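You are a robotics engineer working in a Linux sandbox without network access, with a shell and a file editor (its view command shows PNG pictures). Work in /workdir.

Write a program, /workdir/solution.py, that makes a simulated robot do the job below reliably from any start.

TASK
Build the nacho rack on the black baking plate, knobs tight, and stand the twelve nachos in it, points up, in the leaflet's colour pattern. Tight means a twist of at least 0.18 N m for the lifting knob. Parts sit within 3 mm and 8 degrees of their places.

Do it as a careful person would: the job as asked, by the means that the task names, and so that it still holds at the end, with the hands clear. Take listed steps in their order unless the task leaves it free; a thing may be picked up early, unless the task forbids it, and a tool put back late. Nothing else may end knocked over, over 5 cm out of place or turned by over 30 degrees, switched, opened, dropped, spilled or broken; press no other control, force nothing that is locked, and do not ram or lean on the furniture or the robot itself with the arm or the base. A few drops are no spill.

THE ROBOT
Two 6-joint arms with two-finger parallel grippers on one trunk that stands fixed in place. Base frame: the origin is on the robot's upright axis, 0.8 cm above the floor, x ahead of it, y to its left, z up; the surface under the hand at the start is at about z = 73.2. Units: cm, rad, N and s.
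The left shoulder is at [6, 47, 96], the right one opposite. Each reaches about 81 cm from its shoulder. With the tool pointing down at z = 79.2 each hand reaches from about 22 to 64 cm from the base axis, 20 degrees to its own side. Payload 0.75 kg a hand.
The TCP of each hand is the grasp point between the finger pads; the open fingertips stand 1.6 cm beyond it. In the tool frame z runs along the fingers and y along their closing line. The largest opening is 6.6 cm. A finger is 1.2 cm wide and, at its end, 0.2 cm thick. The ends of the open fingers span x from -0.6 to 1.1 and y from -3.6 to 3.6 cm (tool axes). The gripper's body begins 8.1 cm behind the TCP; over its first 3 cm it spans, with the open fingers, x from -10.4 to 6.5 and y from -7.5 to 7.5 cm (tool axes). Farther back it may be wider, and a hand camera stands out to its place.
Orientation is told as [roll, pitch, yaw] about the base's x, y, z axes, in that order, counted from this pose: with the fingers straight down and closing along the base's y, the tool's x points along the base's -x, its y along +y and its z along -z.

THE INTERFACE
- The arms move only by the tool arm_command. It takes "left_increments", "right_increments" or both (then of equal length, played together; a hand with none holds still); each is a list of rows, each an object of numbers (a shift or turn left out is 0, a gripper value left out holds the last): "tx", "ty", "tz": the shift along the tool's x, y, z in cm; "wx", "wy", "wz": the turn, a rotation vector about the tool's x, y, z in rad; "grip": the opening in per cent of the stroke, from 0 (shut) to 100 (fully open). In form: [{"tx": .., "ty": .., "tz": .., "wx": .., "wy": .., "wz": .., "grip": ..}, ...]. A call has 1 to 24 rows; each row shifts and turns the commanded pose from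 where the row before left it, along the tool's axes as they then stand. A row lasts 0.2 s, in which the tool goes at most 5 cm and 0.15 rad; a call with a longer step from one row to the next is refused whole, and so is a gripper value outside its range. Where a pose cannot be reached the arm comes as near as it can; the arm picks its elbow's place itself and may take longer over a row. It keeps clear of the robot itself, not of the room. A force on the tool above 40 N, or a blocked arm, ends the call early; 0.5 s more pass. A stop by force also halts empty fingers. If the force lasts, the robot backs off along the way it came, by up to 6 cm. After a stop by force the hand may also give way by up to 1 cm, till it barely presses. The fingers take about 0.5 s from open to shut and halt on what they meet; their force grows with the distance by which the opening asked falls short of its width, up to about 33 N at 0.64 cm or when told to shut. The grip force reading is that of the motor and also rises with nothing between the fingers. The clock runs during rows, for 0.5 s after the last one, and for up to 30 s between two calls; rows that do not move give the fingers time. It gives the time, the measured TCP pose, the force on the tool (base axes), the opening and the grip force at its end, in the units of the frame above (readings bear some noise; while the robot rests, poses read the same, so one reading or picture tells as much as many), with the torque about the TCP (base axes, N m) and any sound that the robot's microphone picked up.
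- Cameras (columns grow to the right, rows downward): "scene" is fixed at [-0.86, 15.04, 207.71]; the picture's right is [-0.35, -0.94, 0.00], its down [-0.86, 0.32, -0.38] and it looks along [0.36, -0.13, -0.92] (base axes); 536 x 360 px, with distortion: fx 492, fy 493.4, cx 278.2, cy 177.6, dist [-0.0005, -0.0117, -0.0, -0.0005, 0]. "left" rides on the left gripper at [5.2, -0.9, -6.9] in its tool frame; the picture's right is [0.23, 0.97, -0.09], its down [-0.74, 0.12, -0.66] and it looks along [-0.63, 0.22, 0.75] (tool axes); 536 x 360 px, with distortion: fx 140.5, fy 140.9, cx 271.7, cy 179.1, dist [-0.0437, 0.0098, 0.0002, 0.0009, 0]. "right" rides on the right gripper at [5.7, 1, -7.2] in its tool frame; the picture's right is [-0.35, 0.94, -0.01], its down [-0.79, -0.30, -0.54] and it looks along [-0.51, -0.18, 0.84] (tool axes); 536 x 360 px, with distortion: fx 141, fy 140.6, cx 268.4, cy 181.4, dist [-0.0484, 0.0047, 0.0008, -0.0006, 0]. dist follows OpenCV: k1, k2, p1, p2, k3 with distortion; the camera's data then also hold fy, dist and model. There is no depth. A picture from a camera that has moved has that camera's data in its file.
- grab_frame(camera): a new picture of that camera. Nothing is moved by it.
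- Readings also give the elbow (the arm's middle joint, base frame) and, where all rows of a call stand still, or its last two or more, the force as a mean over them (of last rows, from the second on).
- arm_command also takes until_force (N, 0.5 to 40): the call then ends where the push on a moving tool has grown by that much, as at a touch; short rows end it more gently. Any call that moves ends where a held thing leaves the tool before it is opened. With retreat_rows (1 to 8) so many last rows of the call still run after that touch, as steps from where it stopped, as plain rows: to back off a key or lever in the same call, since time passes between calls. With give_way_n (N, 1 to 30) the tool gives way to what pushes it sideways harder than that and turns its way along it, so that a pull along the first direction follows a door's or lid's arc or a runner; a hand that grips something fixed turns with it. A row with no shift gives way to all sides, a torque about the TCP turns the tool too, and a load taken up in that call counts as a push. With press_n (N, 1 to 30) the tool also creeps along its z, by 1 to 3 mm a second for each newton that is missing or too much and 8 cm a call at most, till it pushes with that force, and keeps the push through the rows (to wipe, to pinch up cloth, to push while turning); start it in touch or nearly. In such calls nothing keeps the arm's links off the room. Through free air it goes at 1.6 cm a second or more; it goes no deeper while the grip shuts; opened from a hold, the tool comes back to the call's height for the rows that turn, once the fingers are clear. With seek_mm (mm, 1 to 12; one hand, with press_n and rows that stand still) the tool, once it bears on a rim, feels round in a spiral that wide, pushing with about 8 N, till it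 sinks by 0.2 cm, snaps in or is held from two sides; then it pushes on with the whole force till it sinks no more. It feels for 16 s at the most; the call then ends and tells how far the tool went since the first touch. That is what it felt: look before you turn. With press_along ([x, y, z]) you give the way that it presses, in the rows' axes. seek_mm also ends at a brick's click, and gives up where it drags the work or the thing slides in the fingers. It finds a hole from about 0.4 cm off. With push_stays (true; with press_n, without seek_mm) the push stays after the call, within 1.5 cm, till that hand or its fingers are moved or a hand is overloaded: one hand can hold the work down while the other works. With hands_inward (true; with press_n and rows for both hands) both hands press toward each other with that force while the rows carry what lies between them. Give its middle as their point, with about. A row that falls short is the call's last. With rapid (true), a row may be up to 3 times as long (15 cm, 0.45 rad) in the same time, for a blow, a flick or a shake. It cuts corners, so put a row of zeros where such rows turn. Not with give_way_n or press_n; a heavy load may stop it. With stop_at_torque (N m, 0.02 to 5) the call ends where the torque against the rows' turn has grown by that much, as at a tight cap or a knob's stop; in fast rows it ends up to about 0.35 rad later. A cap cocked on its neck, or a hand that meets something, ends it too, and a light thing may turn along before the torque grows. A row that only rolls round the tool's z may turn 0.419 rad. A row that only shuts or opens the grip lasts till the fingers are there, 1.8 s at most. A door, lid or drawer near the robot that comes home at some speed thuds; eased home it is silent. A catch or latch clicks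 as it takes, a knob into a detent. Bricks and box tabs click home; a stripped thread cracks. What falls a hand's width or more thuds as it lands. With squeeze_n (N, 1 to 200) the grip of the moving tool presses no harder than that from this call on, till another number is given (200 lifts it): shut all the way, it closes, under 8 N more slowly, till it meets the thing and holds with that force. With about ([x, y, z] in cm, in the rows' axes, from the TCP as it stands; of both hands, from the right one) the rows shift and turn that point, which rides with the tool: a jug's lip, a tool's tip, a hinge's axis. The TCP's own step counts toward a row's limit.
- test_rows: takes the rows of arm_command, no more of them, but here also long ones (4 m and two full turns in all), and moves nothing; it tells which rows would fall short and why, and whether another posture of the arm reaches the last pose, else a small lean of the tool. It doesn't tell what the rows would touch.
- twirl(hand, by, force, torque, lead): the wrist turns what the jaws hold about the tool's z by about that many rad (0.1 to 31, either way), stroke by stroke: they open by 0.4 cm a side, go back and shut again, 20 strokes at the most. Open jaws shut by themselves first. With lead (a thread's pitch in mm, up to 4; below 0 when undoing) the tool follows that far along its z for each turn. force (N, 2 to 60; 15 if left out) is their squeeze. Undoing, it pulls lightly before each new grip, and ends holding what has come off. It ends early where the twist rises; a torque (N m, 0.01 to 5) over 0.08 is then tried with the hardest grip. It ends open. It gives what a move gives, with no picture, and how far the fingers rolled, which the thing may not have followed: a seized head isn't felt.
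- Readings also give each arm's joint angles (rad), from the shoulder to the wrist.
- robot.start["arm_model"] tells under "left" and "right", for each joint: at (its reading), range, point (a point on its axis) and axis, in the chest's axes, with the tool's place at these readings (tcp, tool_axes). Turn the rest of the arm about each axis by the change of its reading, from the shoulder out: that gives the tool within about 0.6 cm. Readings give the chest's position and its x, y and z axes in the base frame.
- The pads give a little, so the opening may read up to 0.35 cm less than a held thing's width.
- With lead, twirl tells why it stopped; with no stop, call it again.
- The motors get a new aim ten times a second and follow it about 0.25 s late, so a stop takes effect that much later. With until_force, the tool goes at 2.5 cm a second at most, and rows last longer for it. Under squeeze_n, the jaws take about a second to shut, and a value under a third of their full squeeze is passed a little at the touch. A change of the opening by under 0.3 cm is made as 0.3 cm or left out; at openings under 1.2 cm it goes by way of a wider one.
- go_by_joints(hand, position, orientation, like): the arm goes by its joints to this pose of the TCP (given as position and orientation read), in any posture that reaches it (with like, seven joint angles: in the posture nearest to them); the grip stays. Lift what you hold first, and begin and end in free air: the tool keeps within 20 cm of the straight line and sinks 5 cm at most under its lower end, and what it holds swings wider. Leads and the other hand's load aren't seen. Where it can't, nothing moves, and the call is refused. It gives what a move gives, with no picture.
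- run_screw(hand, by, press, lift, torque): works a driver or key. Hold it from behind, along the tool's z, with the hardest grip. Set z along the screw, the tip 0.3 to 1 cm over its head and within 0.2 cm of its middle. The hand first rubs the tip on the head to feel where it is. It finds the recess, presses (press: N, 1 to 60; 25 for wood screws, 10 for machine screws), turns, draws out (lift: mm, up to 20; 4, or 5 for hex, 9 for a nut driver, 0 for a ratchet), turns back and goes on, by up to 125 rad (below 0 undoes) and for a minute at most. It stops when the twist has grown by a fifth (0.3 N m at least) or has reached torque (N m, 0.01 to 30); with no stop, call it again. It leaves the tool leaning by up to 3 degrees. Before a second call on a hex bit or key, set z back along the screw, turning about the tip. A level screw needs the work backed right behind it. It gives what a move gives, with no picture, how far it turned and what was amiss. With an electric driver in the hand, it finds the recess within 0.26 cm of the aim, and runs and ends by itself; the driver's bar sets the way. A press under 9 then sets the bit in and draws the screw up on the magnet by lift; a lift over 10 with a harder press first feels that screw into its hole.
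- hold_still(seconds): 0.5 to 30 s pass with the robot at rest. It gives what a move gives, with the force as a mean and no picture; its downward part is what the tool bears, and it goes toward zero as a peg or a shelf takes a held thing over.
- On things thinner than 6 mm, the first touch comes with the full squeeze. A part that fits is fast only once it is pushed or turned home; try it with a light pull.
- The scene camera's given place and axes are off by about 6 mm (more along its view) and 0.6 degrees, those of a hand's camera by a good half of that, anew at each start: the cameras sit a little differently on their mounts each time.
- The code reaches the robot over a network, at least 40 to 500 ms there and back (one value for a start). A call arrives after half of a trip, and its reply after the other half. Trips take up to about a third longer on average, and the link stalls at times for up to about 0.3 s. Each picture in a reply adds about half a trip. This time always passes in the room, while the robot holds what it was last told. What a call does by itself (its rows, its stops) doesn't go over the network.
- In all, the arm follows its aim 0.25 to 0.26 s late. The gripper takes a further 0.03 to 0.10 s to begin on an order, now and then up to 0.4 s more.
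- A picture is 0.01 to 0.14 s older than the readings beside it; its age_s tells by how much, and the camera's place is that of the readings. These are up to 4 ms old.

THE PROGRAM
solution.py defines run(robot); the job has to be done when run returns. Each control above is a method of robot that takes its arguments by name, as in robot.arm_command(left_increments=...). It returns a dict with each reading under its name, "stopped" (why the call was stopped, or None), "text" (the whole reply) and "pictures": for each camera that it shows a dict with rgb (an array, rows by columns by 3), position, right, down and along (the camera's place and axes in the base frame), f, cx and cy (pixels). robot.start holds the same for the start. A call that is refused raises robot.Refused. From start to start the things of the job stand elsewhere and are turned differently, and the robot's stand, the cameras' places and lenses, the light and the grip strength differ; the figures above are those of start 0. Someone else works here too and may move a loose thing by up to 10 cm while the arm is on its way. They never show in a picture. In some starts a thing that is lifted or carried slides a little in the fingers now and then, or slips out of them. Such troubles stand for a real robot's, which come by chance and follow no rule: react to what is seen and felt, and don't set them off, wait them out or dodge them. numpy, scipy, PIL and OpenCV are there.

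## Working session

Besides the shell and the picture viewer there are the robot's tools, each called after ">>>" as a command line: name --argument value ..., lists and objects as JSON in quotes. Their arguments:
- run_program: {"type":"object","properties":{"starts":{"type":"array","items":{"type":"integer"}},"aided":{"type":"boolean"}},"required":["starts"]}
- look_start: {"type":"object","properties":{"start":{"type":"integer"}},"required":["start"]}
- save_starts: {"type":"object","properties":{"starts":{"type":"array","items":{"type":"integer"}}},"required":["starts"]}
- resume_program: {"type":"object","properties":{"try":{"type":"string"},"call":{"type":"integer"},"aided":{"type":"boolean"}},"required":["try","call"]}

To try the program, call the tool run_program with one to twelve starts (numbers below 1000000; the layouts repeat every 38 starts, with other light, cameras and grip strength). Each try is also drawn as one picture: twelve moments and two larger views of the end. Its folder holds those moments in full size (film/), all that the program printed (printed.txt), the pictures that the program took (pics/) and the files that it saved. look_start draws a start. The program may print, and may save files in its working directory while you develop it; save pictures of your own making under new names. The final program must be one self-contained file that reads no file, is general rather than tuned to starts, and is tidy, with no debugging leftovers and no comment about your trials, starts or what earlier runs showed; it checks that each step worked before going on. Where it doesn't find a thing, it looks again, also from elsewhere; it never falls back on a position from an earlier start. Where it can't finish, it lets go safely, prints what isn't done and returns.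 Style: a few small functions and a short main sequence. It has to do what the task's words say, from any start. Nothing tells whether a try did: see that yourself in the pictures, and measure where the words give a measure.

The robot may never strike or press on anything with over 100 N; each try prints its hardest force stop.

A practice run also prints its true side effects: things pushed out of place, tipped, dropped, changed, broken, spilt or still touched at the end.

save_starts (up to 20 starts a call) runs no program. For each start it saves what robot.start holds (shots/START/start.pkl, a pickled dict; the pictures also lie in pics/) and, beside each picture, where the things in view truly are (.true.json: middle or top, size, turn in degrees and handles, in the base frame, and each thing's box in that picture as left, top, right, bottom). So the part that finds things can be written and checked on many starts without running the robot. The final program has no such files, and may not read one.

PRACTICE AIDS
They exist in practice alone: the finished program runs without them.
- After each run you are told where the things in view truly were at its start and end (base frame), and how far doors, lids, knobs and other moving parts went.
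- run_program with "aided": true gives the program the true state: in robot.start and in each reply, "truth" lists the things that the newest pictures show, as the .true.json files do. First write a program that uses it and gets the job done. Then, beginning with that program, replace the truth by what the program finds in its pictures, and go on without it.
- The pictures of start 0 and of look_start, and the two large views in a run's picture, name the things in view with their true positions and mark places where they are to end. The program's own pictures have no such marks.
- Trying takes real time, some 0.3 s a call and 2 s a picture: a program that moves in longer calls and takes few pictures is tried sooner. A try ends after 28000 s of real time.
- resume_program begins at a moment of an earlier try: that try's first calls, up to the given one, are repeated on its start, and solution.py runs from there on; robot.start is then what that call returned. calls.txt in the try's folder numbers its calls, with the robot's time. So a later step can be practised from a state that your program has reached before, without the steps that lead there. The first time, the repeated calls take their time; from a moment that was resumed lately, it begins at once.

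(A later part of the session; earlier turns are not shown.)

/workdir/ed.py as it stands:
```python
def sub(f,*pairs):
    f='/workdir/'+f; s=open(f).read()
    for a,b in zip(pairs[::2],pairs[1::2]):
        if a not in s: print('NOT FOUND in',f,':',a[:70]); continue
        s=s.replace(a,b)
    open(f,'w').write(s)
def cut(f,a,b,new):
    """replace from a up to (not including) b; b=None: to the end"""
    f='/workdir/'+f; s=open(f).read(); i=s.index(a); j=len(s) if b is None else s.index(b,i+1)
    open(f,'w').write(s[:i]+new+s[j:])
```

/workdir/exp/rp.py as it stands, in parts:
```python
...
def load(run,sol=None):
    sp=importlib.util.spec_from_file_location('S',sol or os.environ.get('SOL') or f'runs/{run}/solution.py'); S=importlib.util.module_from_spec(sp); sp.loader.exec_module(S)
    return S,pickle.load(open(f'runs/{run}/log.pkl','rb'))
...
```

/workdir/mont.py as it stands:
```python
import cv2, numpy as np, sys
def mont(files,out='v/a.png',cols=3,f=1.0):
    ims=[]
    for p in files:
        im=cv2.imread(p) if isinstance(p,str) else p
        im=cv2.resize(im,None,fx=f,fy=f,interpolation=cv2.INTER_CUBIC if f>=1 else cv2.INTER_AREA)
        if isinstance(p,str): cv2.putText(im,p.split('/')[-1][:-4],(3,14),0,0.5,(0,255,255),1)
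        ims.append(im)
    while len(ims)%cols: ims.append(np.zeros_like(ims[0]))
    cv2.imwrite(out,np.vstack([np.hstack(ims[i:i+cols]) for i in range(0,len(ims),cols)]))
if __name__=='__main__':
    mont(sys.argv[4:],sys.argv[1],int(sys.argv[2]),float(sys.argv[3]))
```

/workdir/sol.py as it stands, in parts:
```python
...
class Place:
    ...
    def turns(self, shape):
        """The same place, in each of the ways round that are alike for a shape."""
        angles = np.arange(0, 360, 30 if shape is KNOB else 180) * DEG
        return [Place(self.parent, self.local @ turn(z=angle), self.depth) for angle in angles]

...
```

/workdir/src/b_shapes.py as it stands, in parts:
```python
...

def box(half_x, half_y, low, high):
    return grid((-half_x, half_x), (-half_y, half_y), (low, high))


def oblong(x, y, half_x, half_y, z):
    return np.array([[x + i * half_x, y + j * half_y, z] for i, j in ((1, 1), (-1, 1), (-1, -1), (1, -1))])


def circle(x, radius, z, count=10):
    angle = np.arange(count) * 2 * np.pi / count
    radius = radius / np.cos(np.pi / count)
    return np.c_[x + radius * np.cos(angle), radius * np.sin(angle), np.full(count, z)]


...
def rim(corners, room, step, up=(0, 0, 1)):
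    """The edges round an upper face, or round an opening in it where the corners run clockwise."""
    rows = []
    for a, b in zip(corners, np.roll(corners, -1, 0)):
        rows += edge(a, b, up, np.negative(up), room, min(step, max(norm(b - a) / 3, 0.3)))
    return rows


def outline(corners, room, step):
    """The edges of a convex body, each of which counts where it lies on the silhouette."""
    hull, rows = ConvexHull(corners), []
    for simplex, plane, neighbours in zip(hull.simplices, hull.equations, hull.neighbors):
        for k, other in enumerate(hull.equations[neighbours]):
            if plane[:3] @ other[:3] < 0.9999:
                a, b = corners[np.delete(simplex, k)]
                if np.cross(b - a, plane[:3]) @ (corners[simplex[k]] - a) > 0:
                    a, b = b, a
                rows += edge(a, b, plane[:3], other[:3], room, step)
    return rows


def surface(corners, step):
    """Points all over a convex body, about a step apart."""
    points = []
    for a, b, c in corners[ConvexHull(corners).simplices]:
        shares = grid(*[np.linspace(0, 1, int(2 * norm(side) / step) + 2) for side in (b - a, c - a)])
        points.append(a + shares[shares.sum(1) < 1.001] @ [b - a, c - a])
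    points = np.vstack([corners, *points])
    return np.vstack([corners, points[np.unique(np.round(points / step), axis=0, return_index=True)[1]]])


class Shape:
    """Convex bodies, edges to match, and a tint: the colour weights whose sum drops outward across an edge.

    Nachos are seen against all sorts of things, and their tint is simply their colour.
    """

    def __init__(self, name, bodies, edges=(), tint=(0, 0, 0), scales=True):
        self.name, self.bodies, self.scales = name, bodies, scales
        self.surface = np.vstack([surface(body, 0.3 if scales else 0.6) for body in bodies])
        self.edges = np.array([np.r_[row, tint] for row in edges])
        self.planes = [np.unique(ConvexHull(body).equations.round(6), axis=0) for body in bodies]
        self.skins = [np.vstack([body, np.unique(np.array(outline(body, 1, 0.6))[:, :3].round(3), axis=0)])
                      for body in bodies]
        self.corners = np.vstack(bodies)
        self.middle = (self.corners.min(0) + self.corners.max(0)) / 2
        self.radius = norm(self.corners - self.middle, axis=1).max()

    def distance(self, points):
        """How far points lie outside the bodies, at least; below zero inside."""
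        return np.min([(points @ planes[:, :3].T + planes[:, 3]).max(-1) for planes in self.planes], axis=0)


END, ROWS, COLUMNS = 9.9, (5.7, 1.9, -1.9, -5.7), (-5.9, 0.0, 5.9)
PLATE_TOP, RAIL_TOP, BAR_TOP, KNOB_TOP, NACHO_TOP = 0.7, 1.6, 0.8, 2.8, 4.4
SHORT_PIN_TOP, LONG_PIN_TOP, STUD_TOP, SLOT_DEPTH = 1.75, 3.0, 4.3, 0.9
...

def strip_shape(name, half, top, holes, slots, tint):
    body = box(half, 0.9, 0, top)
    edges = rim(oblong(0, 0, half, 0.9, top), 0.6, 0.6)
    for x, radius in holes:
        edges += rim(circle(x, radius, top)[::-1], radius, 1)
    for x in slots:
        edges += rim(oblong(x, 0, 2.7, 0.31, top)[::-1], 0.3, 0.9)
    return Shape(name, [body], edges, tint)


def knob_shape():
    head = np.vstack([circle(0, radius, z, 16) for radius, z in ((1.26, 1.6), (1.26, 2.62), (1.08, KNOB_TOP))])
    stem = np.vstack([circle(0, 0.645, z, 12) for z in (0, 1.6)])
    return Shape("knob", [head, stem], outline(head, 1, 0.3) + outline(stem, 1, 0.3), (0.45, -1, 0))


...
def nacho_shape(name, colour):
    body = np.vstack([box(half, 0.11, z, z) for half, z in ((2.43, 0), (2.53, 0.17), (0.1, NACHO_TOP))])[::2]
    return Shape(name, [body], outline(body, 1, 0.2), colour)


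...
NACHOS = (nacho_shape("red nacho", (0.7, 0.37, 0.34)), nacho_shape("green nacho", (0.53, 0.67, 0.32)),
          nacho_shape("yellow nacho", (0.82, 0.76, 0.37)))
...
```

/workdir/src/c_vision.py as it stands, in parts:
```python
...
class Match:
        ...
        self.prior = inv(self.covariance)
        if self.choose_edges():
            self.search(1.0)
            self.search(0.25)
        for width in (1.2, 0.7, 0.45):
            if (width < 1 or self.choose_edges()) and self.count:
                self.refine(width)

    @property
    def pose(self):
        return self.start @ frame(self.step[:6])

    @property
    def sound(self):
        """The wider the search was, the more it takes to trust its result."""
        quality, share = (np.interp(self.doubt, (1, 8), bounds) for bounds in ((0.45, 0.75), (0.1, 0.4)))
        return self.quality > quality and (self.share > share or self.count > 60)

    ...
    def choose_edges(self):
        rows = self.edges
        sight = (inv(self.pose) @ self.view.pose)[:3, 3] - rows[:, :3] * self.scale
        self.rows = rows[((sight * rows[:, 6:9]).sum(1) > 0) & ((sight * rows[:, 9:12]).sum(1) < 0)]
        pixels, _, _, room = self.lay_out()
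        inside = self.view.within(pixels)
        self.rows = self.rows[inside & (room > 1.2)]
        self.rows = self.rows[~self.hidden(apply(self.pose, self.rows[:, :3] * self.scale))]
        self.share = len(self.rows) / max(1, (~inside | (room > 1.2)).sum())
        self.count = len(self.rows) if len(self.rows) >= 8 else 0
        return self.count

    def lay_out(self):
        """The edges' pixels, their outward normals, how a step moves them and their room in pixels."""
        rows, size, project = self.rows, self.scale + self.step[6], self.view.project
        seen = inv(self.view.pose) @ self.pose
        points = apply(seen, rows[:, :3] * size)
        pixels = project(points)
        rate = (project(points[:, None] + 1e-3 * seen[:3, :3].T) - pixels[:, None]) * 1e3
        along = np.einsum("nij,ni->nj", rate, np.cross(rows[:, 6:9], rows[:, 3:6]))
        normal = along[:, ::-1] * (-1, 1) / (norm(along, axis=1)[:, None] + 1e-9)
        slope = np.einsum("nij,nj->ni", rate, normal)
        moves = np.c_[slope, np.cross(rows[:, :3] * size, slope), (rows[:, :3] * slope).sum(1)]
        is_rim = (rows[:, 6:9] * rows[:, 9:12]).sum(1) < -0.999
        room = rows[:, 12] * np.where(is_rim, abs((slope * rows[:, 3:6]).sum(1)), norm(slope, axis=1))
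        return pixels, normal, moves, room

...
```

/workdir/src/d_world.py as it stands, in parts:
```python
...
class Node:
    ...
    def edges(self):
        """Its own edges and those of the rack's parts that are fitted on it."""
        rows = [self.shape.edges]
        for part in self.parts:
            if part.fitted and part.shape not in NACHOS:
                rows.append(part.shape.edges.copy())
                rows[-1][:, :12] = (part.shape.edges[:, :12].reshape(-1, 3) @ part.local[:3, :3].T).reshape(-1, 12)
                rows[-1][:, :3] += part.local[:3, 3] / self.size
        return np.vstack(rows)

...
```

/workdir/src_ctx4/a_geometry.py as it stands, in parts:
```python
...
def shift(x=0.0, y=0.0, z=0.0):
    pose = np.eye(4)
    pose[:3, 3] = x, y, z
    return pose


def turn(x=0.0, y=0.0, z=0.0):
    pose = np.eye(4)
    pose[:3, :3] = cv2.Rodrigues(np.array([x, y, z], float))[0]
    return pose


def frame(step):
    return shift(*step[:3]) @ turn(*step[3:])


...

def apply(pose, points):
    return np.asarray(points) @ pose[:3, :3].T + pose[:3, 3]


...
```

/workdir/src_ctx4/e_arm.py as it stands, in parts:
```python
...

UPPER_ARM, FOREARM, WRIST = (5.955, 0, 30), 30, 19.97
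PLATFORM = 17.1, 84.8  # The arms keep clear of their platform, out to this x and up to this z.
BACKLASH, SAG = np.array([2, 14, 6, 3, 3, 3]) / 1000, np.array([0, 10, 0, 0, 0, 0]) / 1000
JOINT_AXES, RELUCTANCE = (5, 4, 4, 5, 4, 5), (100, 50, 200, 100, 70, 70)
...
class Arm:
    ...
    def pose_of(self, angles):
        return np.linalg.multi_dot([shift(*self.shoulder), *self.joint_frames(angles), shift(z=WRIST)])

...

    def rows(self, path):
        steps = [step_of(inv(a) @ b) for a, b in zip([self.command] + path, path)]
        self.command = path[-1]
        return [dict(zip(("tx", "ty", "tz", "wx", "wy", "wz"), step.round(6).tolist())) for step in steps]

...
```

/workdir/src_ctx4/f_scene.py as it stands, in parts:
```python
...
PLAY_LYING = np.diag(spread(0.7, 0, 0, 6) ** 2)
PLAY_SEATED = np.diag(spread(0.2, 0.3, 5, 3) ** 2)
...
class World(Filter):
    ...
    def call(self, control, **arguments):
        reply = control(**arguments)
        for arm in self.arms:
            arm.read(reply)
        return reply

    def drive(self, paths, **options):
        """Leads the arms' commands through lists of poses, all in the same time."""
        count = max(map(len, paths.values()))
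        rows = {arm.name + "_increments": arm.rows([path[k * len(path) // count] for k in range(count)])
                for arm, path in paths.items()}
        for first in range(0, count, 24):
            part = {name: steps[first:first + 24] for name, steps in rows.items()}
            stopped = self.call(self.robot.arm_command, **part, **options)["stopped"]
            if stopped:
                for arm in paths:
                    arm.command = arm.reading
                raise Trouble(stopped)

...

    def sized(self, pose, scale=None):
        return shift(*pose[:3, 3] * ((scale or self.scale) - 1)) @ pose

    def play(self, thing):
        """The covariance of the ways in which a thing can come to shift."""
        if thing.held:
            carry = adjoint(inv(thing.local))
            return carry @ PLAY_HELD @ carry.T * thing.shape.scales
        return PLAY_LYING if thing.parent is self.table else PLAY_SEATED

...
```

```bash
cd /workdir && cp -r src src_ctx5 && cat exp/oor.py exp/replay.py exp/rp.py exp/lg.py exp/tt.sh exp/sv.py exp/states.py; python - <<'E'
import pickle
s=pickle.load(open('shots/0/start.pkl','rb'))
m=s['arm_model']['left']
print(m if not isinstance(m,dict) else {k:v for k,v in m.items()})
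E
```

```text
import pickle,numpy as np,collections,glob,re,sys
for f in sorted(glob.glob(f'/workdir/runs/{sys.argv[1]}_start*/log.pkl')):
    for i,(n,kw,r) in enumerate(pickle.load(open(f,'rb'))['log'],1):
        for k in r:
            if 'reach' in k:
                h=k.split()[0]; rows=kw.get(h+'_increments',[]); print(f.split('/')[-2],i,h,len(rows),'roll' if rows and 'tx' not in rows[0] else '',r[k].split('(',1)[1],r[h+'_position'],r[h+'_joint angles'])
import sys,time; sys.path[:0]=['/workdir','/workdir/exp']
import sol as S, pickle, numpy as np, cv2, glob
from ov import draw,drawm
from mont import mont
from tr import truth
np.set_printoptions(precision=2,suppress=True,linewidth=200)
SH={'baking plate':S.PLATE,'slotted rail':S.RAIL,'clamp bar':S.BAR,'beetroot nacho':S.NACHOS[0],'spinach nacho':S.NACHOS[1],'corn nacho':S.NACHOS[2]}
def tpose(t): return S.shift(*t['centre'][:2],t['foot_top_z'][0])@S.turn(z=(t['yaw']+90*(t['name']=='clamp bar'))*S.DEG)
class R0:
    def __init__(s,st): s.start=st
S.trace=lambda *a:None
def show(*a): print(*[('%.2f'%x if isinstance(x,float) else x) for x in a])
def views(path,W=None,lo=0,n=16):
    from rp import dec
    D=pickle.load(open(path,'rb'))
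    if 'pics' in D:
        k=int(path.split('start')[1].split('/')[0]); n=99
        D=dict(start=pickle.load(open(f'/workdir/shots/{k}/start.pkl','rb')),log=[e for p in D['pics'] if p['cam']!='scene' for e in [('a',{},p['st']),('grab_frame',dict(camera=p['cam']),dict(pictures={p['cam']:p['pic']}))]])
    W=W or S.World(R0(D['start'])); V=[]
    for name,kw,rep in D['log'][lo:D.get('n')]:
        if name=='grab_frame':
            if list(rep['pictures'].values())[0]['rgb'].ndim<3: rep=dec(rep)
            arm=W.arms[kw['camera']=='right']; V.append(S.View(arm,rep['pictures'][arm.name]))
            if len(V)>=n: break
        elif 'left_position' in rep:
            for a in W.arms: a.read(rep)
    return W,V
def errs(W,n):
    TT=[t for t in truth(n%38) if t['name'] in SH]
    P=np.array([tpose(t)[:3,3] for t in TT]); Q=np.array([min((x.pose[:3,3] for x in W.all(SH[t['name']])),key=lambda q:np.linalg.norm(q-p),default=np.zeros(3)) for t,p in zip(TT,P)])
    d=Q-P; r=P-P.mean(0); t=np.c_[-r[:,1],r[:,0],0*r[:,0]]; m=np.median(d,0); a=(t*(d-m)).sum()/(t*t).sum()
    return np.r_[m,a/S.DEG],np.linalg.norm(d-m-a*t,axis=1)
def topview(W,f=2,title=''):
    im=np.dstack([W.surface*60,(W.hills==0)*W.surface*90+W.surface*60,W.surface*60]).astype(np.uint8); im=cv2.resize(im,None,fx=f,fy=f,interpolation=0)
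    col={'plate':(30,30,30),'board':(60,140,200),'rail':(255,255,255),'bar':(200,200,255),'knob':(0,60,255),'red nacho':(0,0,160),'green nacho':(0,255,0),'yellow nacho':(0,255,255),'leaflet':(255,120,0)}
    for name,c in col.items():
      for x in W.nodes:
        if x.shape and x.found and x.shape.name==name:
            p=(S.apply(x.pose,x.shape.corners*x.size)[:,:2]-S.CELLS[0,0,:2])/S.CELL*f; h=cv2.convexHull(np.int32(p[:,::-1]))
            cv2.polylines(im,[h],True,c,1) if name=='leaflet' else cv2.fillConvexPoly(im,h,c)
    im=np.ascontiguousarray(im[::-1,::-1]); cv2.putText(im,title,(3,16),0,.6,(0,255,255),2); return im
if __name__=='__main__':
    ims=[]
    if len(sys.argv)==2: S.trace=show
    for a in sys.argv[1:]:
        n=int(a.split('start')[1].strip('/')); t0=time.time(); W,V=views(a+'/log.pkl',n=int(__import__('os').environ.get('N',16))); S.find_all(W,V); g,e=errs(W,n)
        print(n,'%.0fs'%(time.time()-t0),[len(W.all(s)) for s in S.COLOURS],g,'max %.2f'%e.max(),'loose',[round(np.degrees(np.arccos(x.pose[2,2]))) for x in W.all(*S.NACHOS) if x.parent is W.table],flush=True)
        cv2.imwrite(f'/tmp/top{n%38:02}.png',topview(W,1,str(n%38)))
        pickle.dump(dict(scale=W.scale,table=W.table.pose[2,3],hills=W.hills,surface=W.surface,things=[(x.shape.name,x.pose,x.parent.shape.name if x.parent.shape else None) for x in W.things]),open(f'/workdir/lay/{n%38}.pkl','wb'))
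# deterministic replay of a logged run with the solution that made it (or SOL=file); overlays at given log indices (1-based as in trace)
import sys,os,pickle,importlib.util,numpy as np,cv2,time
sys.path[:0]=['/workdir','/workdir/exp']
from ov import draw,drawm
from mont import mont
class End(BaseException): pass
def dec(r):
    r=dict(r)
    if r.get('pictures'): r['pictures']={k:dict(p,rgb=cv2.imdecode(p['rgb'],1)) for k,p in r['pictures'].items()}
    return r
def load(run,sol=None):
    sp=importlib.util.spec_from_file_location('S',sol or os.environ.get('SOL') or f'runs/{run}/solution.py'); S=importlib.util.module_from_spec(sp); sp.loader.exec_module(S)
    return S,pickle.load(open(f'runs/{run}/log.pkl','rb'))
class Robot:
    class Refused(Exception): pass
    def __init__(s,D,end): s.start=D['start']; s.L=D['log']; s.log=[]; s.end=min(end,len(s.L)); s.t=0
    def __getattr__(s,name):
        def f(**kw):
            i=len(s.log)
            if i>=s.end: raise End
            if s.L[i][0]!=name or kw.get('camera')!=s.L[i][1].get('camera'): print('diverged at',i,name,s.L[i][0]); raise End
            s.log.append(0); s.t=s.L[i][2].get('time_s',s.t); return dec(s.L[i][2])
        return f
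def replay(S,D,end,hook):
    R=S.SPY[0]=Robot(D,end); look=S.World.look
    def lk(W,arm,*a,**k):
        v=look(W,arm,*a,**k); hook(len(R.log),W,v); return v
    S.World.look=lk
    try: S.job(R)
    except End: pass
    except S.Trouble as e: print('Trouble',e)
if __name__=='__main__':
    run=sys.argv[1]; idx=list(map(int,sys.argv[2:])); S,D=load(run); ims=[]; f=float(os.environ.get('F',1.5))
    idx=[next((j+1 for j in range(i-1,len(D['log'])) if D['log'][j][0]=='grab_frame'),0) for i in idx]
    def lab(im,i): cv2.putText(im,str(i),(3,18),0,.6,(0,255,255),2); ims.append(im)
    def hook(i,W,v):
        if i in idx: lab(drawm(S,v,f),i)
    if os.environ.get('RAW'):
        for i in idx: lab(cv2.resize(list(dec(D['log'][i-1][2])['pictures'].values())[0]['rgb'][...,::-1],None,fx=f,fy=f,interpolation=cv2.INTER_CUBIC),i)
    else: replay(S,D,max(idx),hook)
    if os.environ.get('CROP','1')=='1': ims=[im[:int(250*f),int(90*f):int(440*f)] for im in ims]
    mont(ims,'v/a.png',int(os.environ.get('C',3)))
# lg.py RUN lo hi [names] : calls, with truth of things whose name contains one of names
import sys,pickle,numpy as np
np.set_printoptions(precision=2,suppress=True,linewidth=200)
D=pickle.load(open(f'/workdir/runs/{sys.argv[1]}/log.pkl','rb')); names=sys.argv[4:]; last={}
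for i in range(int(sys.argv[2]),int(sys.argv[3])+1):
    n,kw,r=D['log'][i-1]; s='%d t%.0f %s '%(i,r.get('time_s',0),n[:4])
    for h in ('left','right'):
        if h+'_increments' in kw:
            rows=kw[h+'_increments']; s+='%s n%d %s pos%s f%s w%.2f g%.0f '%(h[0],len(rows),'grip%.0f'%rows[0]['grip'] if 'grip' in rows[0] else '',np.array(r[h+'_position']),np.array(r[h+'_ft_force']),r[h+'_width'],r[h+'_gripper_force'])
    s+=str({k:v for k,v in kw.items() if 'incr' not in k and k!='press_along'} or '')+' '+str(r.get('stopped') or '')[:60]+' '.join(l for l in r.get('text','').split('\n') if 'sound' in l.lower() or 'hear' in l.lower())
    print(s)
    for t in r.get('truth') or []:
        key=(t['name'],tuple(np.round(t['centre'],1)))
        if any(x in t['name'] for x in names) and key not in last: last[key]=1; print('      ',t['name'],t['centre'],t['yaw'],t['size'],t['foot_top_z'])
#!/bin/bash
# tt.sh RUN lo hi [grep -v pattern]
awk -v a=$2 -v b=$3 '$1>=a && $1<=b' /workdir/runs/$1/trace.txt | grep -v "${4:-confirm\|  slot\|racked}" | sed 's/; the commanded pose.*//' | cut -c1-170
# sv.py RUN CALL [NVIEWS]: state of RUN at CALL -> current sol.py, then find_all on the next views
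import sys; sys.path[:0]=['/workdir/exp']
import rp, replay as R, pickle
def state(run,call):
    O,D=rp.load(run); box=[]; exec(open('/workdir/exp/x_state.py').read().split('def restore')[0],O.__dict__); c=O.World.call
    def call_(W,*a,**k): box[:]=[W]; return c(W,*a,**k)
    O.World.call=call_; rp.replay(O,D,call,lambda *a:None); return O.export(box[-1])
def world(run,call):
    exec(open('/workdir/exp/x_state.py').read(),R.S.__dict__)
    return R.S.restore(R.S.World(R.R0(pickle.load(open('/workdir/shots/0/start.pkl','rb')))),state(run,call))
if __name__=='__main__':
    run,call=sys.argv[1],int(sys.argv[2]); W=world(run,call); R.S.trace=R.show
    W,V=R.views(f'runs/{run}/log.pkl',W,call,int((sys.argv+[16])[3]))
    if rp.os.environ.get('MOVE'): W.plate.local=R.S.shift(6,5)@W.plate.local
    R.S.find_all(W,V); R.mont([R.drawm(R.S,v,1) for v in V],'v/a.png',4)
# states.py RUN.. : replay once and store the world state before every picture -> runs/RUN/states.pkl {index of the picture (1-based): (kind,state)}
import sys; sys.path[:0]=['/workdir/exp']
import rp,pickle,copy,zlib
for run in sys.argv[1:]:
    O,D=rp.load(run); exec(open('/workdir/exp/x_state.py').read().split('def restore')[0],O.__dict__); out={}; sh=O.World.shoot
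    def shoot(W,arm):
        out[len(W.robot.log)+1]=(sys._getframe(1).f_code.co_name,zlib.compress(pickle.dumps(O.export(W)),1)); return sh(W,arm)
    O.World.shoot=shoot; O.print=lambda *a:None; rp.replay(O,D,10**6,lambda *a:None); pickle.dump(out,open(f'/workdir/runs/{run}/states.pkl','wb')); print(run,len(out))
{'at': [0.9451, 0.46129, 0.0, 1.10741, -0.00087, 1.59017, 0.94073], 'range': [[-3.05433, 3.05433], [-1.81514, 1.22173], [0.0, 0.0], [0.03491, 3.10669], [-3.05433, 3.05433], [-1.8326, 2.19911], [-3.05433, 3.05433]], 'point': [[6.0, 47.0, -4.8], [6.0, 47.0, 0.0], [6.0, 47.0, 0.0], [16.94, 31.86, 24.21], [28.66, 15.65, 24.26], [34.51, 7.54, 24.28], [34.42, 7.69, 13.81]], 'axis': [[0.0, 0.0, -1.0], [0.8105, 0.5857, 0.0], [0.0, 0.0, 0.0], [0.8105, 0.5857, 0.0], [-0.5857, 0.8105, -0.0021], [0.8105, 0.5857, 0.0009], [0.0094, -0.0145, 0.9999]], 'slides': [False, False, False, False, False, False, False], 'tcp': [34.33, 7.83, 4.31], 'tool_axes': [[-1.0, 0.0035, 0.0087], [0.0036, 0.9999, 0.0145], [-0.0086, 0.0145, -0.9999]]}
```

```bash
cd /workdir && python - <<'E'
import pickle,collections,re
for run in ['019_start10','019_start14','014_start21']:
    L=pickle.load(open(f'runs/{run}/log.pkl','rb'))['log']
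    c=collections.Counter()
    for n,k,r in L:
        for key in r:
            if not key.startswith(('left_','right_','chest')) and key not in('time_s','stopped','text','pictures','truth'): c[re.sub(r'[-\d.]+','#',key+': '+str(r[key]))[:260]]+=1
        if r.get('stopped'): c['STOP '+re.sub(r'[-\d.]+','#',r['stopped'])[:200]]+=1
    print(run); [print('  ',v,k) for k,v in c.items()]
E
```

```text
019_start10
   515 left joints allow a turn about the tool's z of: [#, #]
   411 right joints allow a turn about the tool's z of: [#, #]
   250 taken: 
   3 the right tool went since the first touch: [#, #, #]
   3 stopped in row # (right hand): it sank and bears again, or is held from two sides; the commanded pose is now the measured one
   3 STOP stopped in row # (right hand): it sank and bears again, or is held from two sides; the commanded pose is now the measured one
   4 the left tool went since the first touch: [#, #, #]
   4 stopped in row # (left hand): it sank and bears again, or is held from two sides; the commanded pose is now the measured one
   4 STOP stopped in row # (left hand): it sank and bears again, or is held from two sides; the commanded pose is now the measured one
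   1 left hand out of reach, approached as far as the arm can: row # (row #: the arm is stretched; short by # cm and # rad)
   3 left hand out of reach, approached as far as the arm can: row # (row #: joint # at its end (# is at the shoulder); short by # cm and # rad)
   4 stopped in row # (left hand): the torque grew by the amount asked; the commanded pose is now the measured one
   4 STOP stopped in row # (left hand): the torque grew by the amount asked; the commanded pose is now the measured one
   1 stopped in row # (right hand): the torque grew by the amount asked; the commanded pose is now the measured one
   1 STOP stopped in row # (right hand): the torque grew by the amount asked; the commanded pose is now the measured one
   3 right hand out of reach, approached as far as the arm can: row # (row #: the arm is stretched; short by # cm and # rad)
   1 right hand out of reach, approached as far as the arm can: row # (row #: joint # at its end (# is at the shoulder); short by # cm and # rad)
019_start14
   234 left joints allow a turn about the tool's z of: [#, #]
   177 right joints allow a turn about the tool's z of: [#, #]
   209 taken: 
   1 stopped in row # (right hand): the held thing left the tool; the commanded pose is now the measured one
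   1 STOP stopped in row # (right hand): the held thing left the tool; the commanded pose is now the measured one
   3 stopped in row # (left hand): the held thing left the tool; the commanded pose is now the measured one
   3 STOP stopped in row # (left hand): the held thing left the tool; the commanded pose is now the measured one
   2 the left tool went since the first touch: [#, #, #]
   2 stopped in row # (left hand): it sank and bears again, or is held from two sides; the commanded pose is now the measured one
   2 STOP stopped in row # (left hand): it sank and bears again, or is held from two sides; the commanded pose is now the measured one
014_start21
   1 right joints allow a turn about the tool's z of: [#, #]
   1 left joints allow a turn about the tool's z of: [#, #]
   2 left hand would fall short: row #, #, #, #, #, #, #, #, #, #, #, # (row #: the arm would meet the robot's body; short by # cm and # rad; no clear posture reaches the last pose from here)
   1 left hand would fall short: row #, #, #, #, #, #, #, #, #, # (row #: joint # at its end (# is at the shoulder); short by # cm and # rad; no clear posture reaches the last pose from here)
   5 left hand would fall short: row #, #, #, #, #, #, #, #, #, #, # (row #: the arm would meet the robot's body; short by # cm and # rad; no clear posture reaches the last pose from here)
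   5 left hand would fall short: row #, #, #, #, #, #, #, #, #, # (row #: the arm would meet the robot's body; short by # cm and # rad; no clear posture reaches the last pose from here)
   8 every row is in reach: 
   5 left hand would fall short: row #, #, #, #, #, #, #, #, # (row #: the arm would meet the robot's body; short by # cm and # rad; no clear posture reaches the last pose from here)
   3 left hand would fall short: row #, #, #, #, #, #, #, #, #, #, #, #, # (row #: the arm would meet the robot's body; short by # cm and # rad; no clear posture reaches the last pose from here)
   1 left hand would fall short: row #, # (row #: the arm would meet the robot's body; short by # cm and # rad; no clear posture reaches the last pose from here; it does with the tool turned by [#, #, #] rad about the base axes)
```

```bash
cd /workdir && grep -n "PLATE\|post\|drawn\|!!\|TROUBLE\|CARRY\|FOUND" runs/019_start14/trace.txt | cut -c1-190
```

```text
25:40 t68 FOUND (1 2 4 2 1 4 4 4) 1.08
50:66 t120 FOUND (1 2 4 2 2 4 4 4) 1.08
51:66 t120 PLATE [54.21 -2.18 73.80] [37.71 3.82 73.80] -109.29 75.82 0.03
52:66 t120 CARRY rail [28.54 -15.16 73.80] to [28.00 -24.00 73.80] right 0.51 [-0.00 0.00 2.03] [0.00 0.00 -1.00]
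71:89 t155 CARRY rail [38.86 -6.06 73.81] to [44.00 -40.00 73.81] right 0.86 [-0.00 0.00 2.03] [0.00 0.00 -1.00]
83:103 t176 !! stopped in row 10 (right hand): the held thing left the tool; the commanded pose is now the measured one ()
84:103 t176 TROUBLE stopped in row 10 (right hand): the held thing left the tool; the commanded pose is now the measured one
118:143 t245 FOUND (1 2 3 2 2 4 4 4) 1.08
150:169 t296 FOUND (1 2 3 2 2 4 4 4) 1.08
151:169 t296 PLATE [54.18 -2.18 73.81] [37.68 3.82 73.81] -109.34 75.50 0.03
152:169 t296 CARRY rail [41.78 24.32 73.81] to [40.00 34.00 73.81] left 0.69 [0.00 -0.00 2.03] [-0.00 0.00 -1.00]
171:192 t336 CARRY rail [31.26 12.50 73.82] to [56.00 42.00 73.82] left 0.91 [0.00 -0.00 2.03] [-0.00 0.00 -1.00]
209:237 t395 post 0.60
210:238 t397 post 0.60
211:239 t401 !! stopped in row 16 (left hand): the held thing left the tool; the commanded pose is now the measured one ()
212:239 t401 TROUBLE stopped in row 16 (left hand): the held thing left the tool; the commanded pose is now the measured one
250:281 t477 FOUND (1 2 3 2 2 4 4 4) 1.08
282:307 t531 FOUND (1 2 3 2 2 4 4 4) 1.08
283:307 t531 PLATE [46.94 -0.31 73.84] [37.94 3.69 73.84] -108.52 18.23 0.07
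300:326 t569 post 0.60
301:327 t570 post 0.60
302:328 t573 !! stopped in row 9 (left hand): the held thing left the tool; the commanded pose is now the measured one ()
303:328 t573 TROUBLE stopped in row 9 (left hand): the held thing left the tool; the commanded pose is now the measured one
336:370 t650 FOUND (1 2 3 2 1 4 4 4) 1.08
372:396 t700 FOUND (1 2 3 2 2 4 4 4) 1.08
373:396 t700 PLATE [44.84 0.23 73.85] [37.34 4.23 73.85] -111.77 11.96 0.00
389:414 t740 post 0.60
390:415 t742 post 0.60
391:416 t747 !! stopped in row 17 (left hand): the held thing left the tool; the commanded pose is now the measured one ()
392:416 t747 TROUBLE stopped in row 17 (left hand): the held thing left the tool; the commanded pose is now the measured one
430:458 t823 FOUND (1 2 3 2 1 4 4 4) 1.08
469:484 t876 FOUND (1 2 2 2 2 4 4 4) 1.08
470:484 t876 PLATE [38.65 3.37 73.85] [38.65 3.37 73.85] -113.42 0.09 0.09
471:484 t876 CARRY rail [56.10 41.87 73.85] to [33.01 5.82 74.60] left 0.20 [0.00 -0.00 2.03] [-0.00 0.00 -1.00]
494:506 t926 !! stopped in row 3 (left hand): it sank and bears again, or is held from two sides; the commanded pose is now the measured one ()
505:514 t934 CARRY rail [40.19 33.89 73.85] to [36.74 4.15 74.60] left 0.25 [0.00 -0.00 2.03] [-0.00 0.00 -1.00]
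528:536 t972 !! stopped in row 3 (left hand): it sank and bears again, or is held from two sides; the commanded pose is now the measured one ()
538:543 t979 TROUBLE no rail can be brought to its place
575:583 t1049 FOUND (1 2 2 2 1 4 4 4) 1.08
611:609 t1101 FOUND (1 2 2 2 2 4 4 4) 1.08
612:609 t1101 PLATE [38.67 3.33 73.87] [38.67 3.33 73.87] -113.44 0.11 0.11
613:609 t1101 TROUBLE no rail can be brought to its place
```

```bash
cd /workdir && for r in "237 241" "326 330" "414 418" "100 105"; do python exp/lg.py 019_start14 $r | cut -c1-260; echo; done; grep "drawn" runs/019_start*/trace.txt | cut -c1-220
```

```text
237 t395 arm_ l n1 grip0 pos[57.37  8.15 77.53] f[-5.8  4.9  2. ] w0.60 g33 {'squeeze_n': 200} 
238 t397 arm_ r n1 grip0 pos[ 50.34 -12.15  77.79] f[1.4 2.5 3.1] w0.60 g33 {'squeeze_n': 200} 
239 t401 arm_ l n24  pos[48.93 11.15 77.3 ] f[ 0.3 -0.6  0.8] w0.00 g26 r n24  pos[ 43.14 -10.49  77.37] f[ 0.7  1.8 -2.4] w0.64 g33  stopped in row 16 (left hand): the held thing left the tool;
240 t402 arm_ l n1 grip18 pos[48.91 11.24 77.25] f[-0.8  1.5  0.8] w1.20 g0  
241 t405 arm_ l n9  pos[48.91 11.44 83.4 ] f[ 1.3 -0.2 -2.7] w1.20 g0  

326 t569 arm_ l n1 grip0 pos[50.29 10.22 77.71] f[-5.   4.5  2.1] w0.60 g33 {'squeeze_n': 200} 
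327 t570 arm_ r n1 grip0 pos[ 43.3  -10.32  77.74] f[-4.1 -5.6  1.8] w0.60 g33 {'squeeze_n': 200} 
328 t573 arm_ l n19  pos[46.22 12.43 76.28] f[ 2.5 -3.7  5.1] w0.00 g25 r n19  pos[40.69 -9.55 77.68] f[-1.5 -0.8 -3.6] w0.64 g33  stopped in row 9 (left hand): the held thing left the tool; 
329 t575 arm_ l n1 grip18 pos[46.19 12.46 76.29] f[-1.7  2.   0.1] w1.20 g0  
330 t577 arm_ l n9  pos[46.3  12.45 82.43] f[ 1.7 -1.1 -2.7] w1.20 g0  

414 t740 arm_ l n1 grip0 pos[48.83 10.59 77.68] f[-2.6  3.1  2.7] w0.60 g33 {'squeeze_n': 200} 
415 t742 arm_ r n1 grip0 pos[40.72 -9.46 77.63] f[-1.7 -1.5  2.5] w0.60 g33 {'squeeze_n': 200} 
416 t747 arm_ l n17  pos[41.27 14.52 77.67] f[-1.5  1.5 -0.3] w0.00 g26 r n17  pos[34.37 -6.23 77.52] f[-1.2 -1.8 -2.1] w0.60 g33  stopped in row 17 (left hand): the held thing left the tool;
417 t748 arm_ l n1 grip18 pos[41.26 14.55 77.67] f[-1.5  0.8  0. ] w1.20 g0  
418 t751 arm_ l n9  pos[41.25 14.67 83.93] f[ 0.4 -1.3 -2.7] w1.20 g0  

100 t170 arm_ r n1  pos[38.51 -6.18 75.89] f[-0.5  0.4  2.3] w3.28 g0  
101 t171 arm_ r n1 grip0 pos[38.52 -6.19 75.85] f[0.6 0.5 2. ] w1.76 g33 {'squeeze_n': 200} 
102 t173 arm_ r n7  pos[38.43 -6.3  79.44] f[ 1.1  1.5 -4.4] w1.76 g33  
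103 t176 arm_ r n19  pos[ 41.28 -24.76  83.64] f[-1.2 -1.1 -0.9] w0.00 g26  stopped in row 10 (right hand): the held thing left the tool
104 t178 arm_ l n1 grip100 pos[34.05 36.38 95.85] f[-0.6  0.3  0.7] w6.60 g0  
105 t179 arm_ r n1 grip18 pos[ 41.28 -24.76  83.64] f[-1.6 -0.3 -0.1] w1.20 g0  

runs/019_start0/trace.txt:88 t130 drawn (([7.20 -6.80 -5.00] [-0.05 0.15 -0.31 0.18 0.20 -0.09]) ([5.40 6.20 -5.80] [0.14 -0.06 -0.32 0.08 -0.67 -0.31]))
runs/019_start10/trace.txt:177 t232 drawn (([6.40 -7.50 -6.10] [-0.34 0.10 -0.56 -0.04 0.69 0.52]) ([4.80 5.20 -6.50] [0.40 -0.10 -0.51 -0.46 -0.54 0.15]))
runs/019_start2/trace.txt:167 t207 drawn (([6.10 -5.30 -7.20] [-0.14 -0.20 -0.55 0.18 0.57 -0.63]) ([5.00 4.20 -5.10] [0.36 0.21 -0.66 -0.20 -0.61 -0.63]))
runs/019_start3/trace.txt:114 t168 drawn (([7.70 -6.50 -4.00] [-0.60 0.43 -0.46 -0.04 0.74 0.32]) ([5.90 5.30 -5.90] [-0.26 0.16 -0.03 0.66 0.23 0.44]))
runs/019_start5/trace.txt:111 t156 drawn (([5.90 -6.90 -5.60] [0.13 0.00 -0.04 0.25 0.03 0.17]) ([5.60 6.50 -4.00] [-0.01 0.25 0.04 0.15 -0.02 -0.19]))
runs/019_start6/trace.txt:82 t115 drawn (([5.40 -6.60 -6.80] [0.02 -0.06 -0.14 0.45 -0.25 0.03]) ([4.90 6.10 -3.60] [0.20 0.29 -0.17 0.25 -0.24 -0.24]))
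runs/019_start8/trace.txt:135 t195 drawn (([6.20 -4.10 -4.40] [-0.31 0.66 -0.20 0.66 0.16 0.94]) ([6.10 6.00 -6.00] [0.14 -0.14 -0.42 -0.07 -0.06 0.11]))
```

```bash
cd /workdir && cat > /tmp/e1.py <<'E'
import sys; sys.path.insert(0,'/workdir')
from ed import *
sub('src/b_shapes.py',
'''    Nachos are seen against all sorts of things, and their tint is simply their colour.
    """

    def __init__(self, name, bodies, edges=(), tint=(0, 0, 0), scales=True):
        self.name, self.bodies, self.scales = name, bodies, scales
''','''    Nachos are seen against all sorts of things, and their tint is simply their colour.
    `alike` lists the turns that leave the shape as it was, and `faces` the ways in which it can lie.
    """

    def __init__(self, name, bodies, edges=(), tint=(0, 0, 0), alike=END_FOR_END, scales=True):
        self.name, self.bodies, self.alike, self.scales = name, bodies, alike, scales
''',
'''        self.radius = norm(self.corners - self.middle, axis=1).max()
''','''        self.radius = norm(self.corners - self.middle, axis=1).max()
        self.faces = [shift(z=-apply(roll, self.corners)[:, 2].min()) @ roll for roll in turns(0, 4)]
''',
'''def strip_shape(name, half, top, holes, slots, tint):
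    body = box(half, 0.9, 0, top)
    edges = rim(oblong(0, 0, half, 0.9, top), 0.6, 0.6)
    for x, radius in holes:
        edges += rim(circle(x, radius, top)[::-1], radius, 1)
    for x in slots:
        edges += rim(oblong(x, 0, 2.7, 0.31, top)[::-1], 0.3, 0.9)
    return Shape(name, [body], edges, tint)
''','''def strip_shape(name, half, top, holes, slots, tint):
    rolls = [shift(z=top / 2) @ roll @ shift(z=-top / 2) for roll in turns(0, 4)]
    side, bottom = rim(oblong(0, 0, half, top / 2, top / 2 + 0.9), 0.6, 0.6), rim(oblong(0, 0, half, 0.9, top), 0.6, 0.6)
    bottom += [row for x, radius in holes for row in rim(circle(x, radius, top)[::-1], radius, 1)]
    upper = bottom + [row for x in slots for row in rim(oblong(x, 0, 2.7, 0.31, top)[::-1], 0.3, 0.9)]
    edges = np.vstack([moved_edges(roll, face) for roll, face in zip(rolls, (upper, side, bottom, side))])
    alike = [end @ roll for end in END_FOR_END for roll in (rolls[:1] if slots else rolls[::2])]
    return Shape(name, [box(half, 0.9, 0, top)], edges, tint, alike)
''',
'''outline(stem, 1, 0.3), (0.45, -1, 0))''','''outline(stem, 1, 0.3), (0.45, -1, 0), turns(2, 12))''',
'''    return Shape(name, [body], outline(body, 1, 0.2), colour)''',
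'''    alike = [shift(z=NACHO_MIDDLE) @ spin @ end @ shift(z=-NACHO_MIDDLE) for spin in turns(1, 3) for end in END_FOR_END]
    return Shape(name, [body], outline(body, 1, 0.2), colour, alike)''',
'''PLATE_TOP, RAIL_TOP, BAR_TOP, KNOB_TOP, NACHO_TOP = 0.7, 1.6, 0.8, 2.8, 4.4''',
'''PLATE_TOP, RAIL_TOP, BAR_TOP, KNOB_TOP, NACHO_TOP, NACHO_MIDDLE = 0.7, 1.6, 0.8, 2.8, 4.4, 1.52''',
'''def surface(corners, step):''','''def moved_edges(pose, rows):
    rows = np.array(rows)
    rows[:, :12] = (rows[:, :12].reshape(-1, 3) @ pose[:3, :3].T).reshape(-1, 12)
    rows[:, :3] += pose[:3, 3]
    return rows


def surface(corners, step):''',
'''def box(half_x''','''END_FOR_END = turns(2, 2)


def box(half_x''')
sub('src/a_geometry.py','''def frame(step):''','''def turns(axis, count):
    """Equal steps once round the x, y or z axis."""
    return [turn(*np.eye(3)[axis] * k * 2 * np.pi / count) for k in range(count)]


def frame(step):''')
cut('src/d_world.py','''        rows = [self.shape.edges]''','''    @property
    def parts''','''        parts = [part for part in self.parts if part.fitted and part.shape not in NACHOS]
        return np.vstack([self.shape.edges] + [moved_edges(scaled(part.local, 1 / self.size), part.shape.edges) for part in parts])

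''')
sub('src/a_geometry.py','''def apply(pose, points):''','''def scaled(pose, size):
    return shift(*pose[:3, 3] * (size - 1)) @ pose


def apply(pose, points):''')
sub('src/f_scene.py','''    def sized(self, pose, scale=None):
        return shift(*pose[:3, 3] * ((scale or self.scale) - 1)) @ pose

''','',
'''            stopped = self.call(self.robot.arm_command, **part, **options)["stopped"]
''','''            reply = self.call(self.robot.arm_command, **part, **options)
            stopped = reply["stopped"] or next((key for key in reply if "out of reach" in key), None)
''',
'''        return PLAY_LYING if thing.parent is self.table else PLAY_SEATED''',
'''        return PLAY_LYING if thing.parent is self.table and thing.local[2, 2] > 0.9999 else PLAY_SEATED''')
sub('src/c_vision.py','''        self.rows = rows[((sight * rows[:, 6:9]).sum(1) > 0) & ((sight * rows[:, 9:12]).sum(1) < 0)]
''','''        unlit = is_rim(rows) & (rows[:, 12] > 0.5) & (rows[:, 6:9] @ self.start[2, :3] < 0.7)
        self.rows = rows[((sight * rows[:, 6:9]).sum(1) > 0) & ((sight * rows[:, 9:12]).sum(1) < 0) & ~unlit]
''','''        is_rim = (rows[:, 6:9] * rows[:, 9:12]).sum(1) < -0.999
''','','np.where(is_rim, ','np.where(is_rim(rows), ')
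sub('src/b_shapes.py','''def outline(corners''','''def is_rim(rows):
    return (rows[:, 6:9] * rows[:, 9:12]).sum(1) < -0.999


def outline(corners''')
sub('src/e_arm.py','''    def rows(self, path):
''','''    def reachable(self, pose):
        """The nearest pose, turned the same way, that neither the stretched arm nor the shoulder's stop rules out."""
        wrist = self.wrist(pose)
        angles = self.angles(shift(*wrist * min(0, STRETCH / norm(wrist) - 1)) @ pose)
        angles[1] = min(angles[1], SHOULDER_STOP)
        return shift(*self.wrist(self.pose_of(angles)) - wrist) @ pose

    def rows(self, path):
        path = [self.reachable(pose) for pose in path]
''','''UPPER_ARM, FOREARM, WRIST = (5.955, 0, 30), 30, 19.97
''','''UPPER_ARM, FOREARM, WRIST = (5.955, 0, 30), 30, 19.97
STRETCH, SHOULDER_STOP = 60.3, 1.212
''')
E
python /tmp/e1.py; grep -n "sized" src/*.py exp/*.py | cut -c1-170; python exp/oor.py 019 | cut -c1-220
```

```text
src/g_find.py:119:    probes = [Node(world, board, world.sized(slot), np.zeros(6), NACHOS[0]) for slot in BOARD_SLOTS]
src/i_plan.py:17:        return self.parent.world.sized(self.local) if self.parent.shape else self.local
019_start0 1132 right 18  row 11: the arm is stretched; short by 0.3 cm and 0.0 rad) [48.39, -1.48, 97.82] [0.777, 1.0, 0.0, 0.241, 0.136, 1.63, -0.564]
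019_start0 1135 right 5  row 5: joint 2 at its end (1 is at the shoulder); short by 1.2 cm and 0.017 rad) [48.45, -0.92, 86.41] [0.782, 1.183, 0.0, 0.248, 0.141, 1.566, -0.581]
019_start0 1206 right 18  row 4: the arm is stretched; short by 0.9 cm and 0.0 rad) [47.88, 0.04, 95.82] [0.798, 1.016, 0.0, 0.283, 0.141, 1.567, -0.572]
019_start10 282 left 17  row 11: the arm is stretched; short by 0.3 cm and 0.0 rad) [62.23, 8.61, 96.68] [0.52, 1.044, 0.0, 0.281, 0.279, 1.292, -1.15]
019_start10 287 left 3  row 1: joint 2 at its end (1 is at the shoulder); short by 1.2 cm and 0.0 rad) [62.23, 8.25, 82.1] [0.525, 1.236, 0.0, 0.354, 0.295, 1.152, -1.201]
019_start10 288 left 3  row 3: joint 2 at its end (1 is at the shoulder); short by 1.2 cm and 0.0 rad) [62.24, 8.44, 79.04] [0.525, 1.243, 0.0, 0.442, 0.302, 1.058, -1.223]
019_start10 291 left 2  row 1: joint 2 at its end (1 is at the shoulder); short by 1.0 cm and 0.017 rad) [62.59, 8.06, 78.09] [0.525, 1.243, 0.0, 0.485, 0.325, 0.981, -1.264]
019_start10 890 right 15  row 9: the arm is stretched; short by 0.5 cm and 0.0 rad) [58.43, -20.43, 96.28] [0.424, 0.981, 0.0, 0.312, 0.136, 1.766, -0.796]
019_start10 1002 right 15  row 9: the arm is stretched; short by 0.4 cm and 0.0 rad) [61.52, -21.68, 96.26] [0.337, 0.993, 0.0, 0.316, 0.281, 1.651, -0.871]
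019_start10 1009 right 2  row 2: joint 2 at its end (1 is at the shoulder); short by 0.8 cm and 0.017 rad) [62.25, -21.28, 78.29] [0.335, 1.223, 0.0, 0.456, 0.297, 1.391, -0.958]
019_start10 1012 right 15  row 3: the arm is stretched; short by 1.7 cm and 0.0 rad) [61.99, -21.5, 83.9] [0.335, 1.196, 0.0, 0.325, 0.288, 1.56, -0.913]
019_start2 912 left 15  row 9: the arm is stretched; short by 0.6 cm and 0.017 rad) [55.94, 18.4, 94.81] [0.447, 1.033, 0.0, 0.265, 0.22, 1.854, -1.271]
019_start3 42 left 19  row 13: the arm is stretched; short by 0.5 cm and 0.0 rad) [36.93, -7.82, 95.14] [1.007, 1.045, 0.0, 0.246, 0.157, 1.59, -0.471]
019_start3 47 left 4  row 3: joint 2 at its end (1 is at the shoulder); short by 1.3 cm and 0.0 rad) [36.73, -8.58, 79.97] [1.016, 1.225, 0.0, 0.384, 0.161, 1.372, -0.501]
019_start3 48 left 3  row 3: joint 2 at its end (1 is at the shoulder); short by 1.2 cm and 0.0 rad) [37.0, -9.02, 78.4] [1.016, 1.234, 0.0, 0.422, 0.166, 1.297, -0.52]
019_start3 50 left 2  row 2: joint 2 at its end (1 is at the shoulder); short by 1.0 cm and 0.0 rad) [36.9, -8.84, 75.8] [1.016, 1.232, 0.0, 0.513, 0.173, 1.201, -0.534]
019_start5 813 right 18  row 4: the arm is stretched; short by 0.6 cm and 0.0 rad) [41.6, 0.9, 97.33] [0.892, 1.004, 0.0, 0.23, 0.12, 1.763, -0.442]
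019_start5 825 left 9  row 2: the arm would meet the other arm; short by 0.8 cm and 0.105 rad) [47.18, 9.3, 95.0] [0.717, 0.504, 0.0, 1.253, 0.079, 1.047, -0.314]
019_start5 827 left 10  row 2: the arm would meet the other arm; short by 2.2 cm and 0.14 rad) [47.17, 9.3, 94.99] [0.717, 0.504, 0.0, 1.253, 0.079, 1.047, -0.314]
019_start8 308 right 18  row 12: the arm is stretched; short by 0.4 cm and 0.017 rad) [68.41, -27.21, 94.86] [0.405, 1.056, 0.0, 0.283, -0.328, 1.436, 0.714]
019_start8 313 right 4  row 2: joint 2 at its end (1 is at the shoulder); short by 0.7 cm and 0.0 rad) [68.54, -27.07, 80.76] [0.405, 1.234, 0.0, 0.377, -0.337, 1.276, 0.792]
019_start8 314 right 3  row 3: joint 2 at its end (1 is at the shoulder); short by 1.3 cm and 0.0 rad) [68.35, -27.22, 77.65] [0.403, 1.234, 0.0, 0.483, -0.344, 1.171, 0.824]
019_start8 316 right 1  row 1: joint 2 at its end (1 is at the shoulder); short by 0.8 cm and 0.017 rad) [68.55, -27.23, 76.65] [0.403, 1.232, 0.0, 0.525, -0.36, 1.114, 0.855]
```

```bash
cd /workdir && ls shots/3/pics | head; python - <<'E'
import cv2,sys
sys.path.insert(0,'/workdir')
from mont import mont
ims=[cv2.imread(f'shots/{k}/pics/000_scene.png')[10:250,60:480] for k in (1,4,7,9,12,13,15,16,18,19,20,22)]
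mont(ims,'v/a.png',4,1.0)
E
```

```text
000_left.json
000_left.png
000_left.true.json
000_right.json
000_right.png
000_right.true.json
000_scene.json
000_scene.png
000_scene.true.json
```

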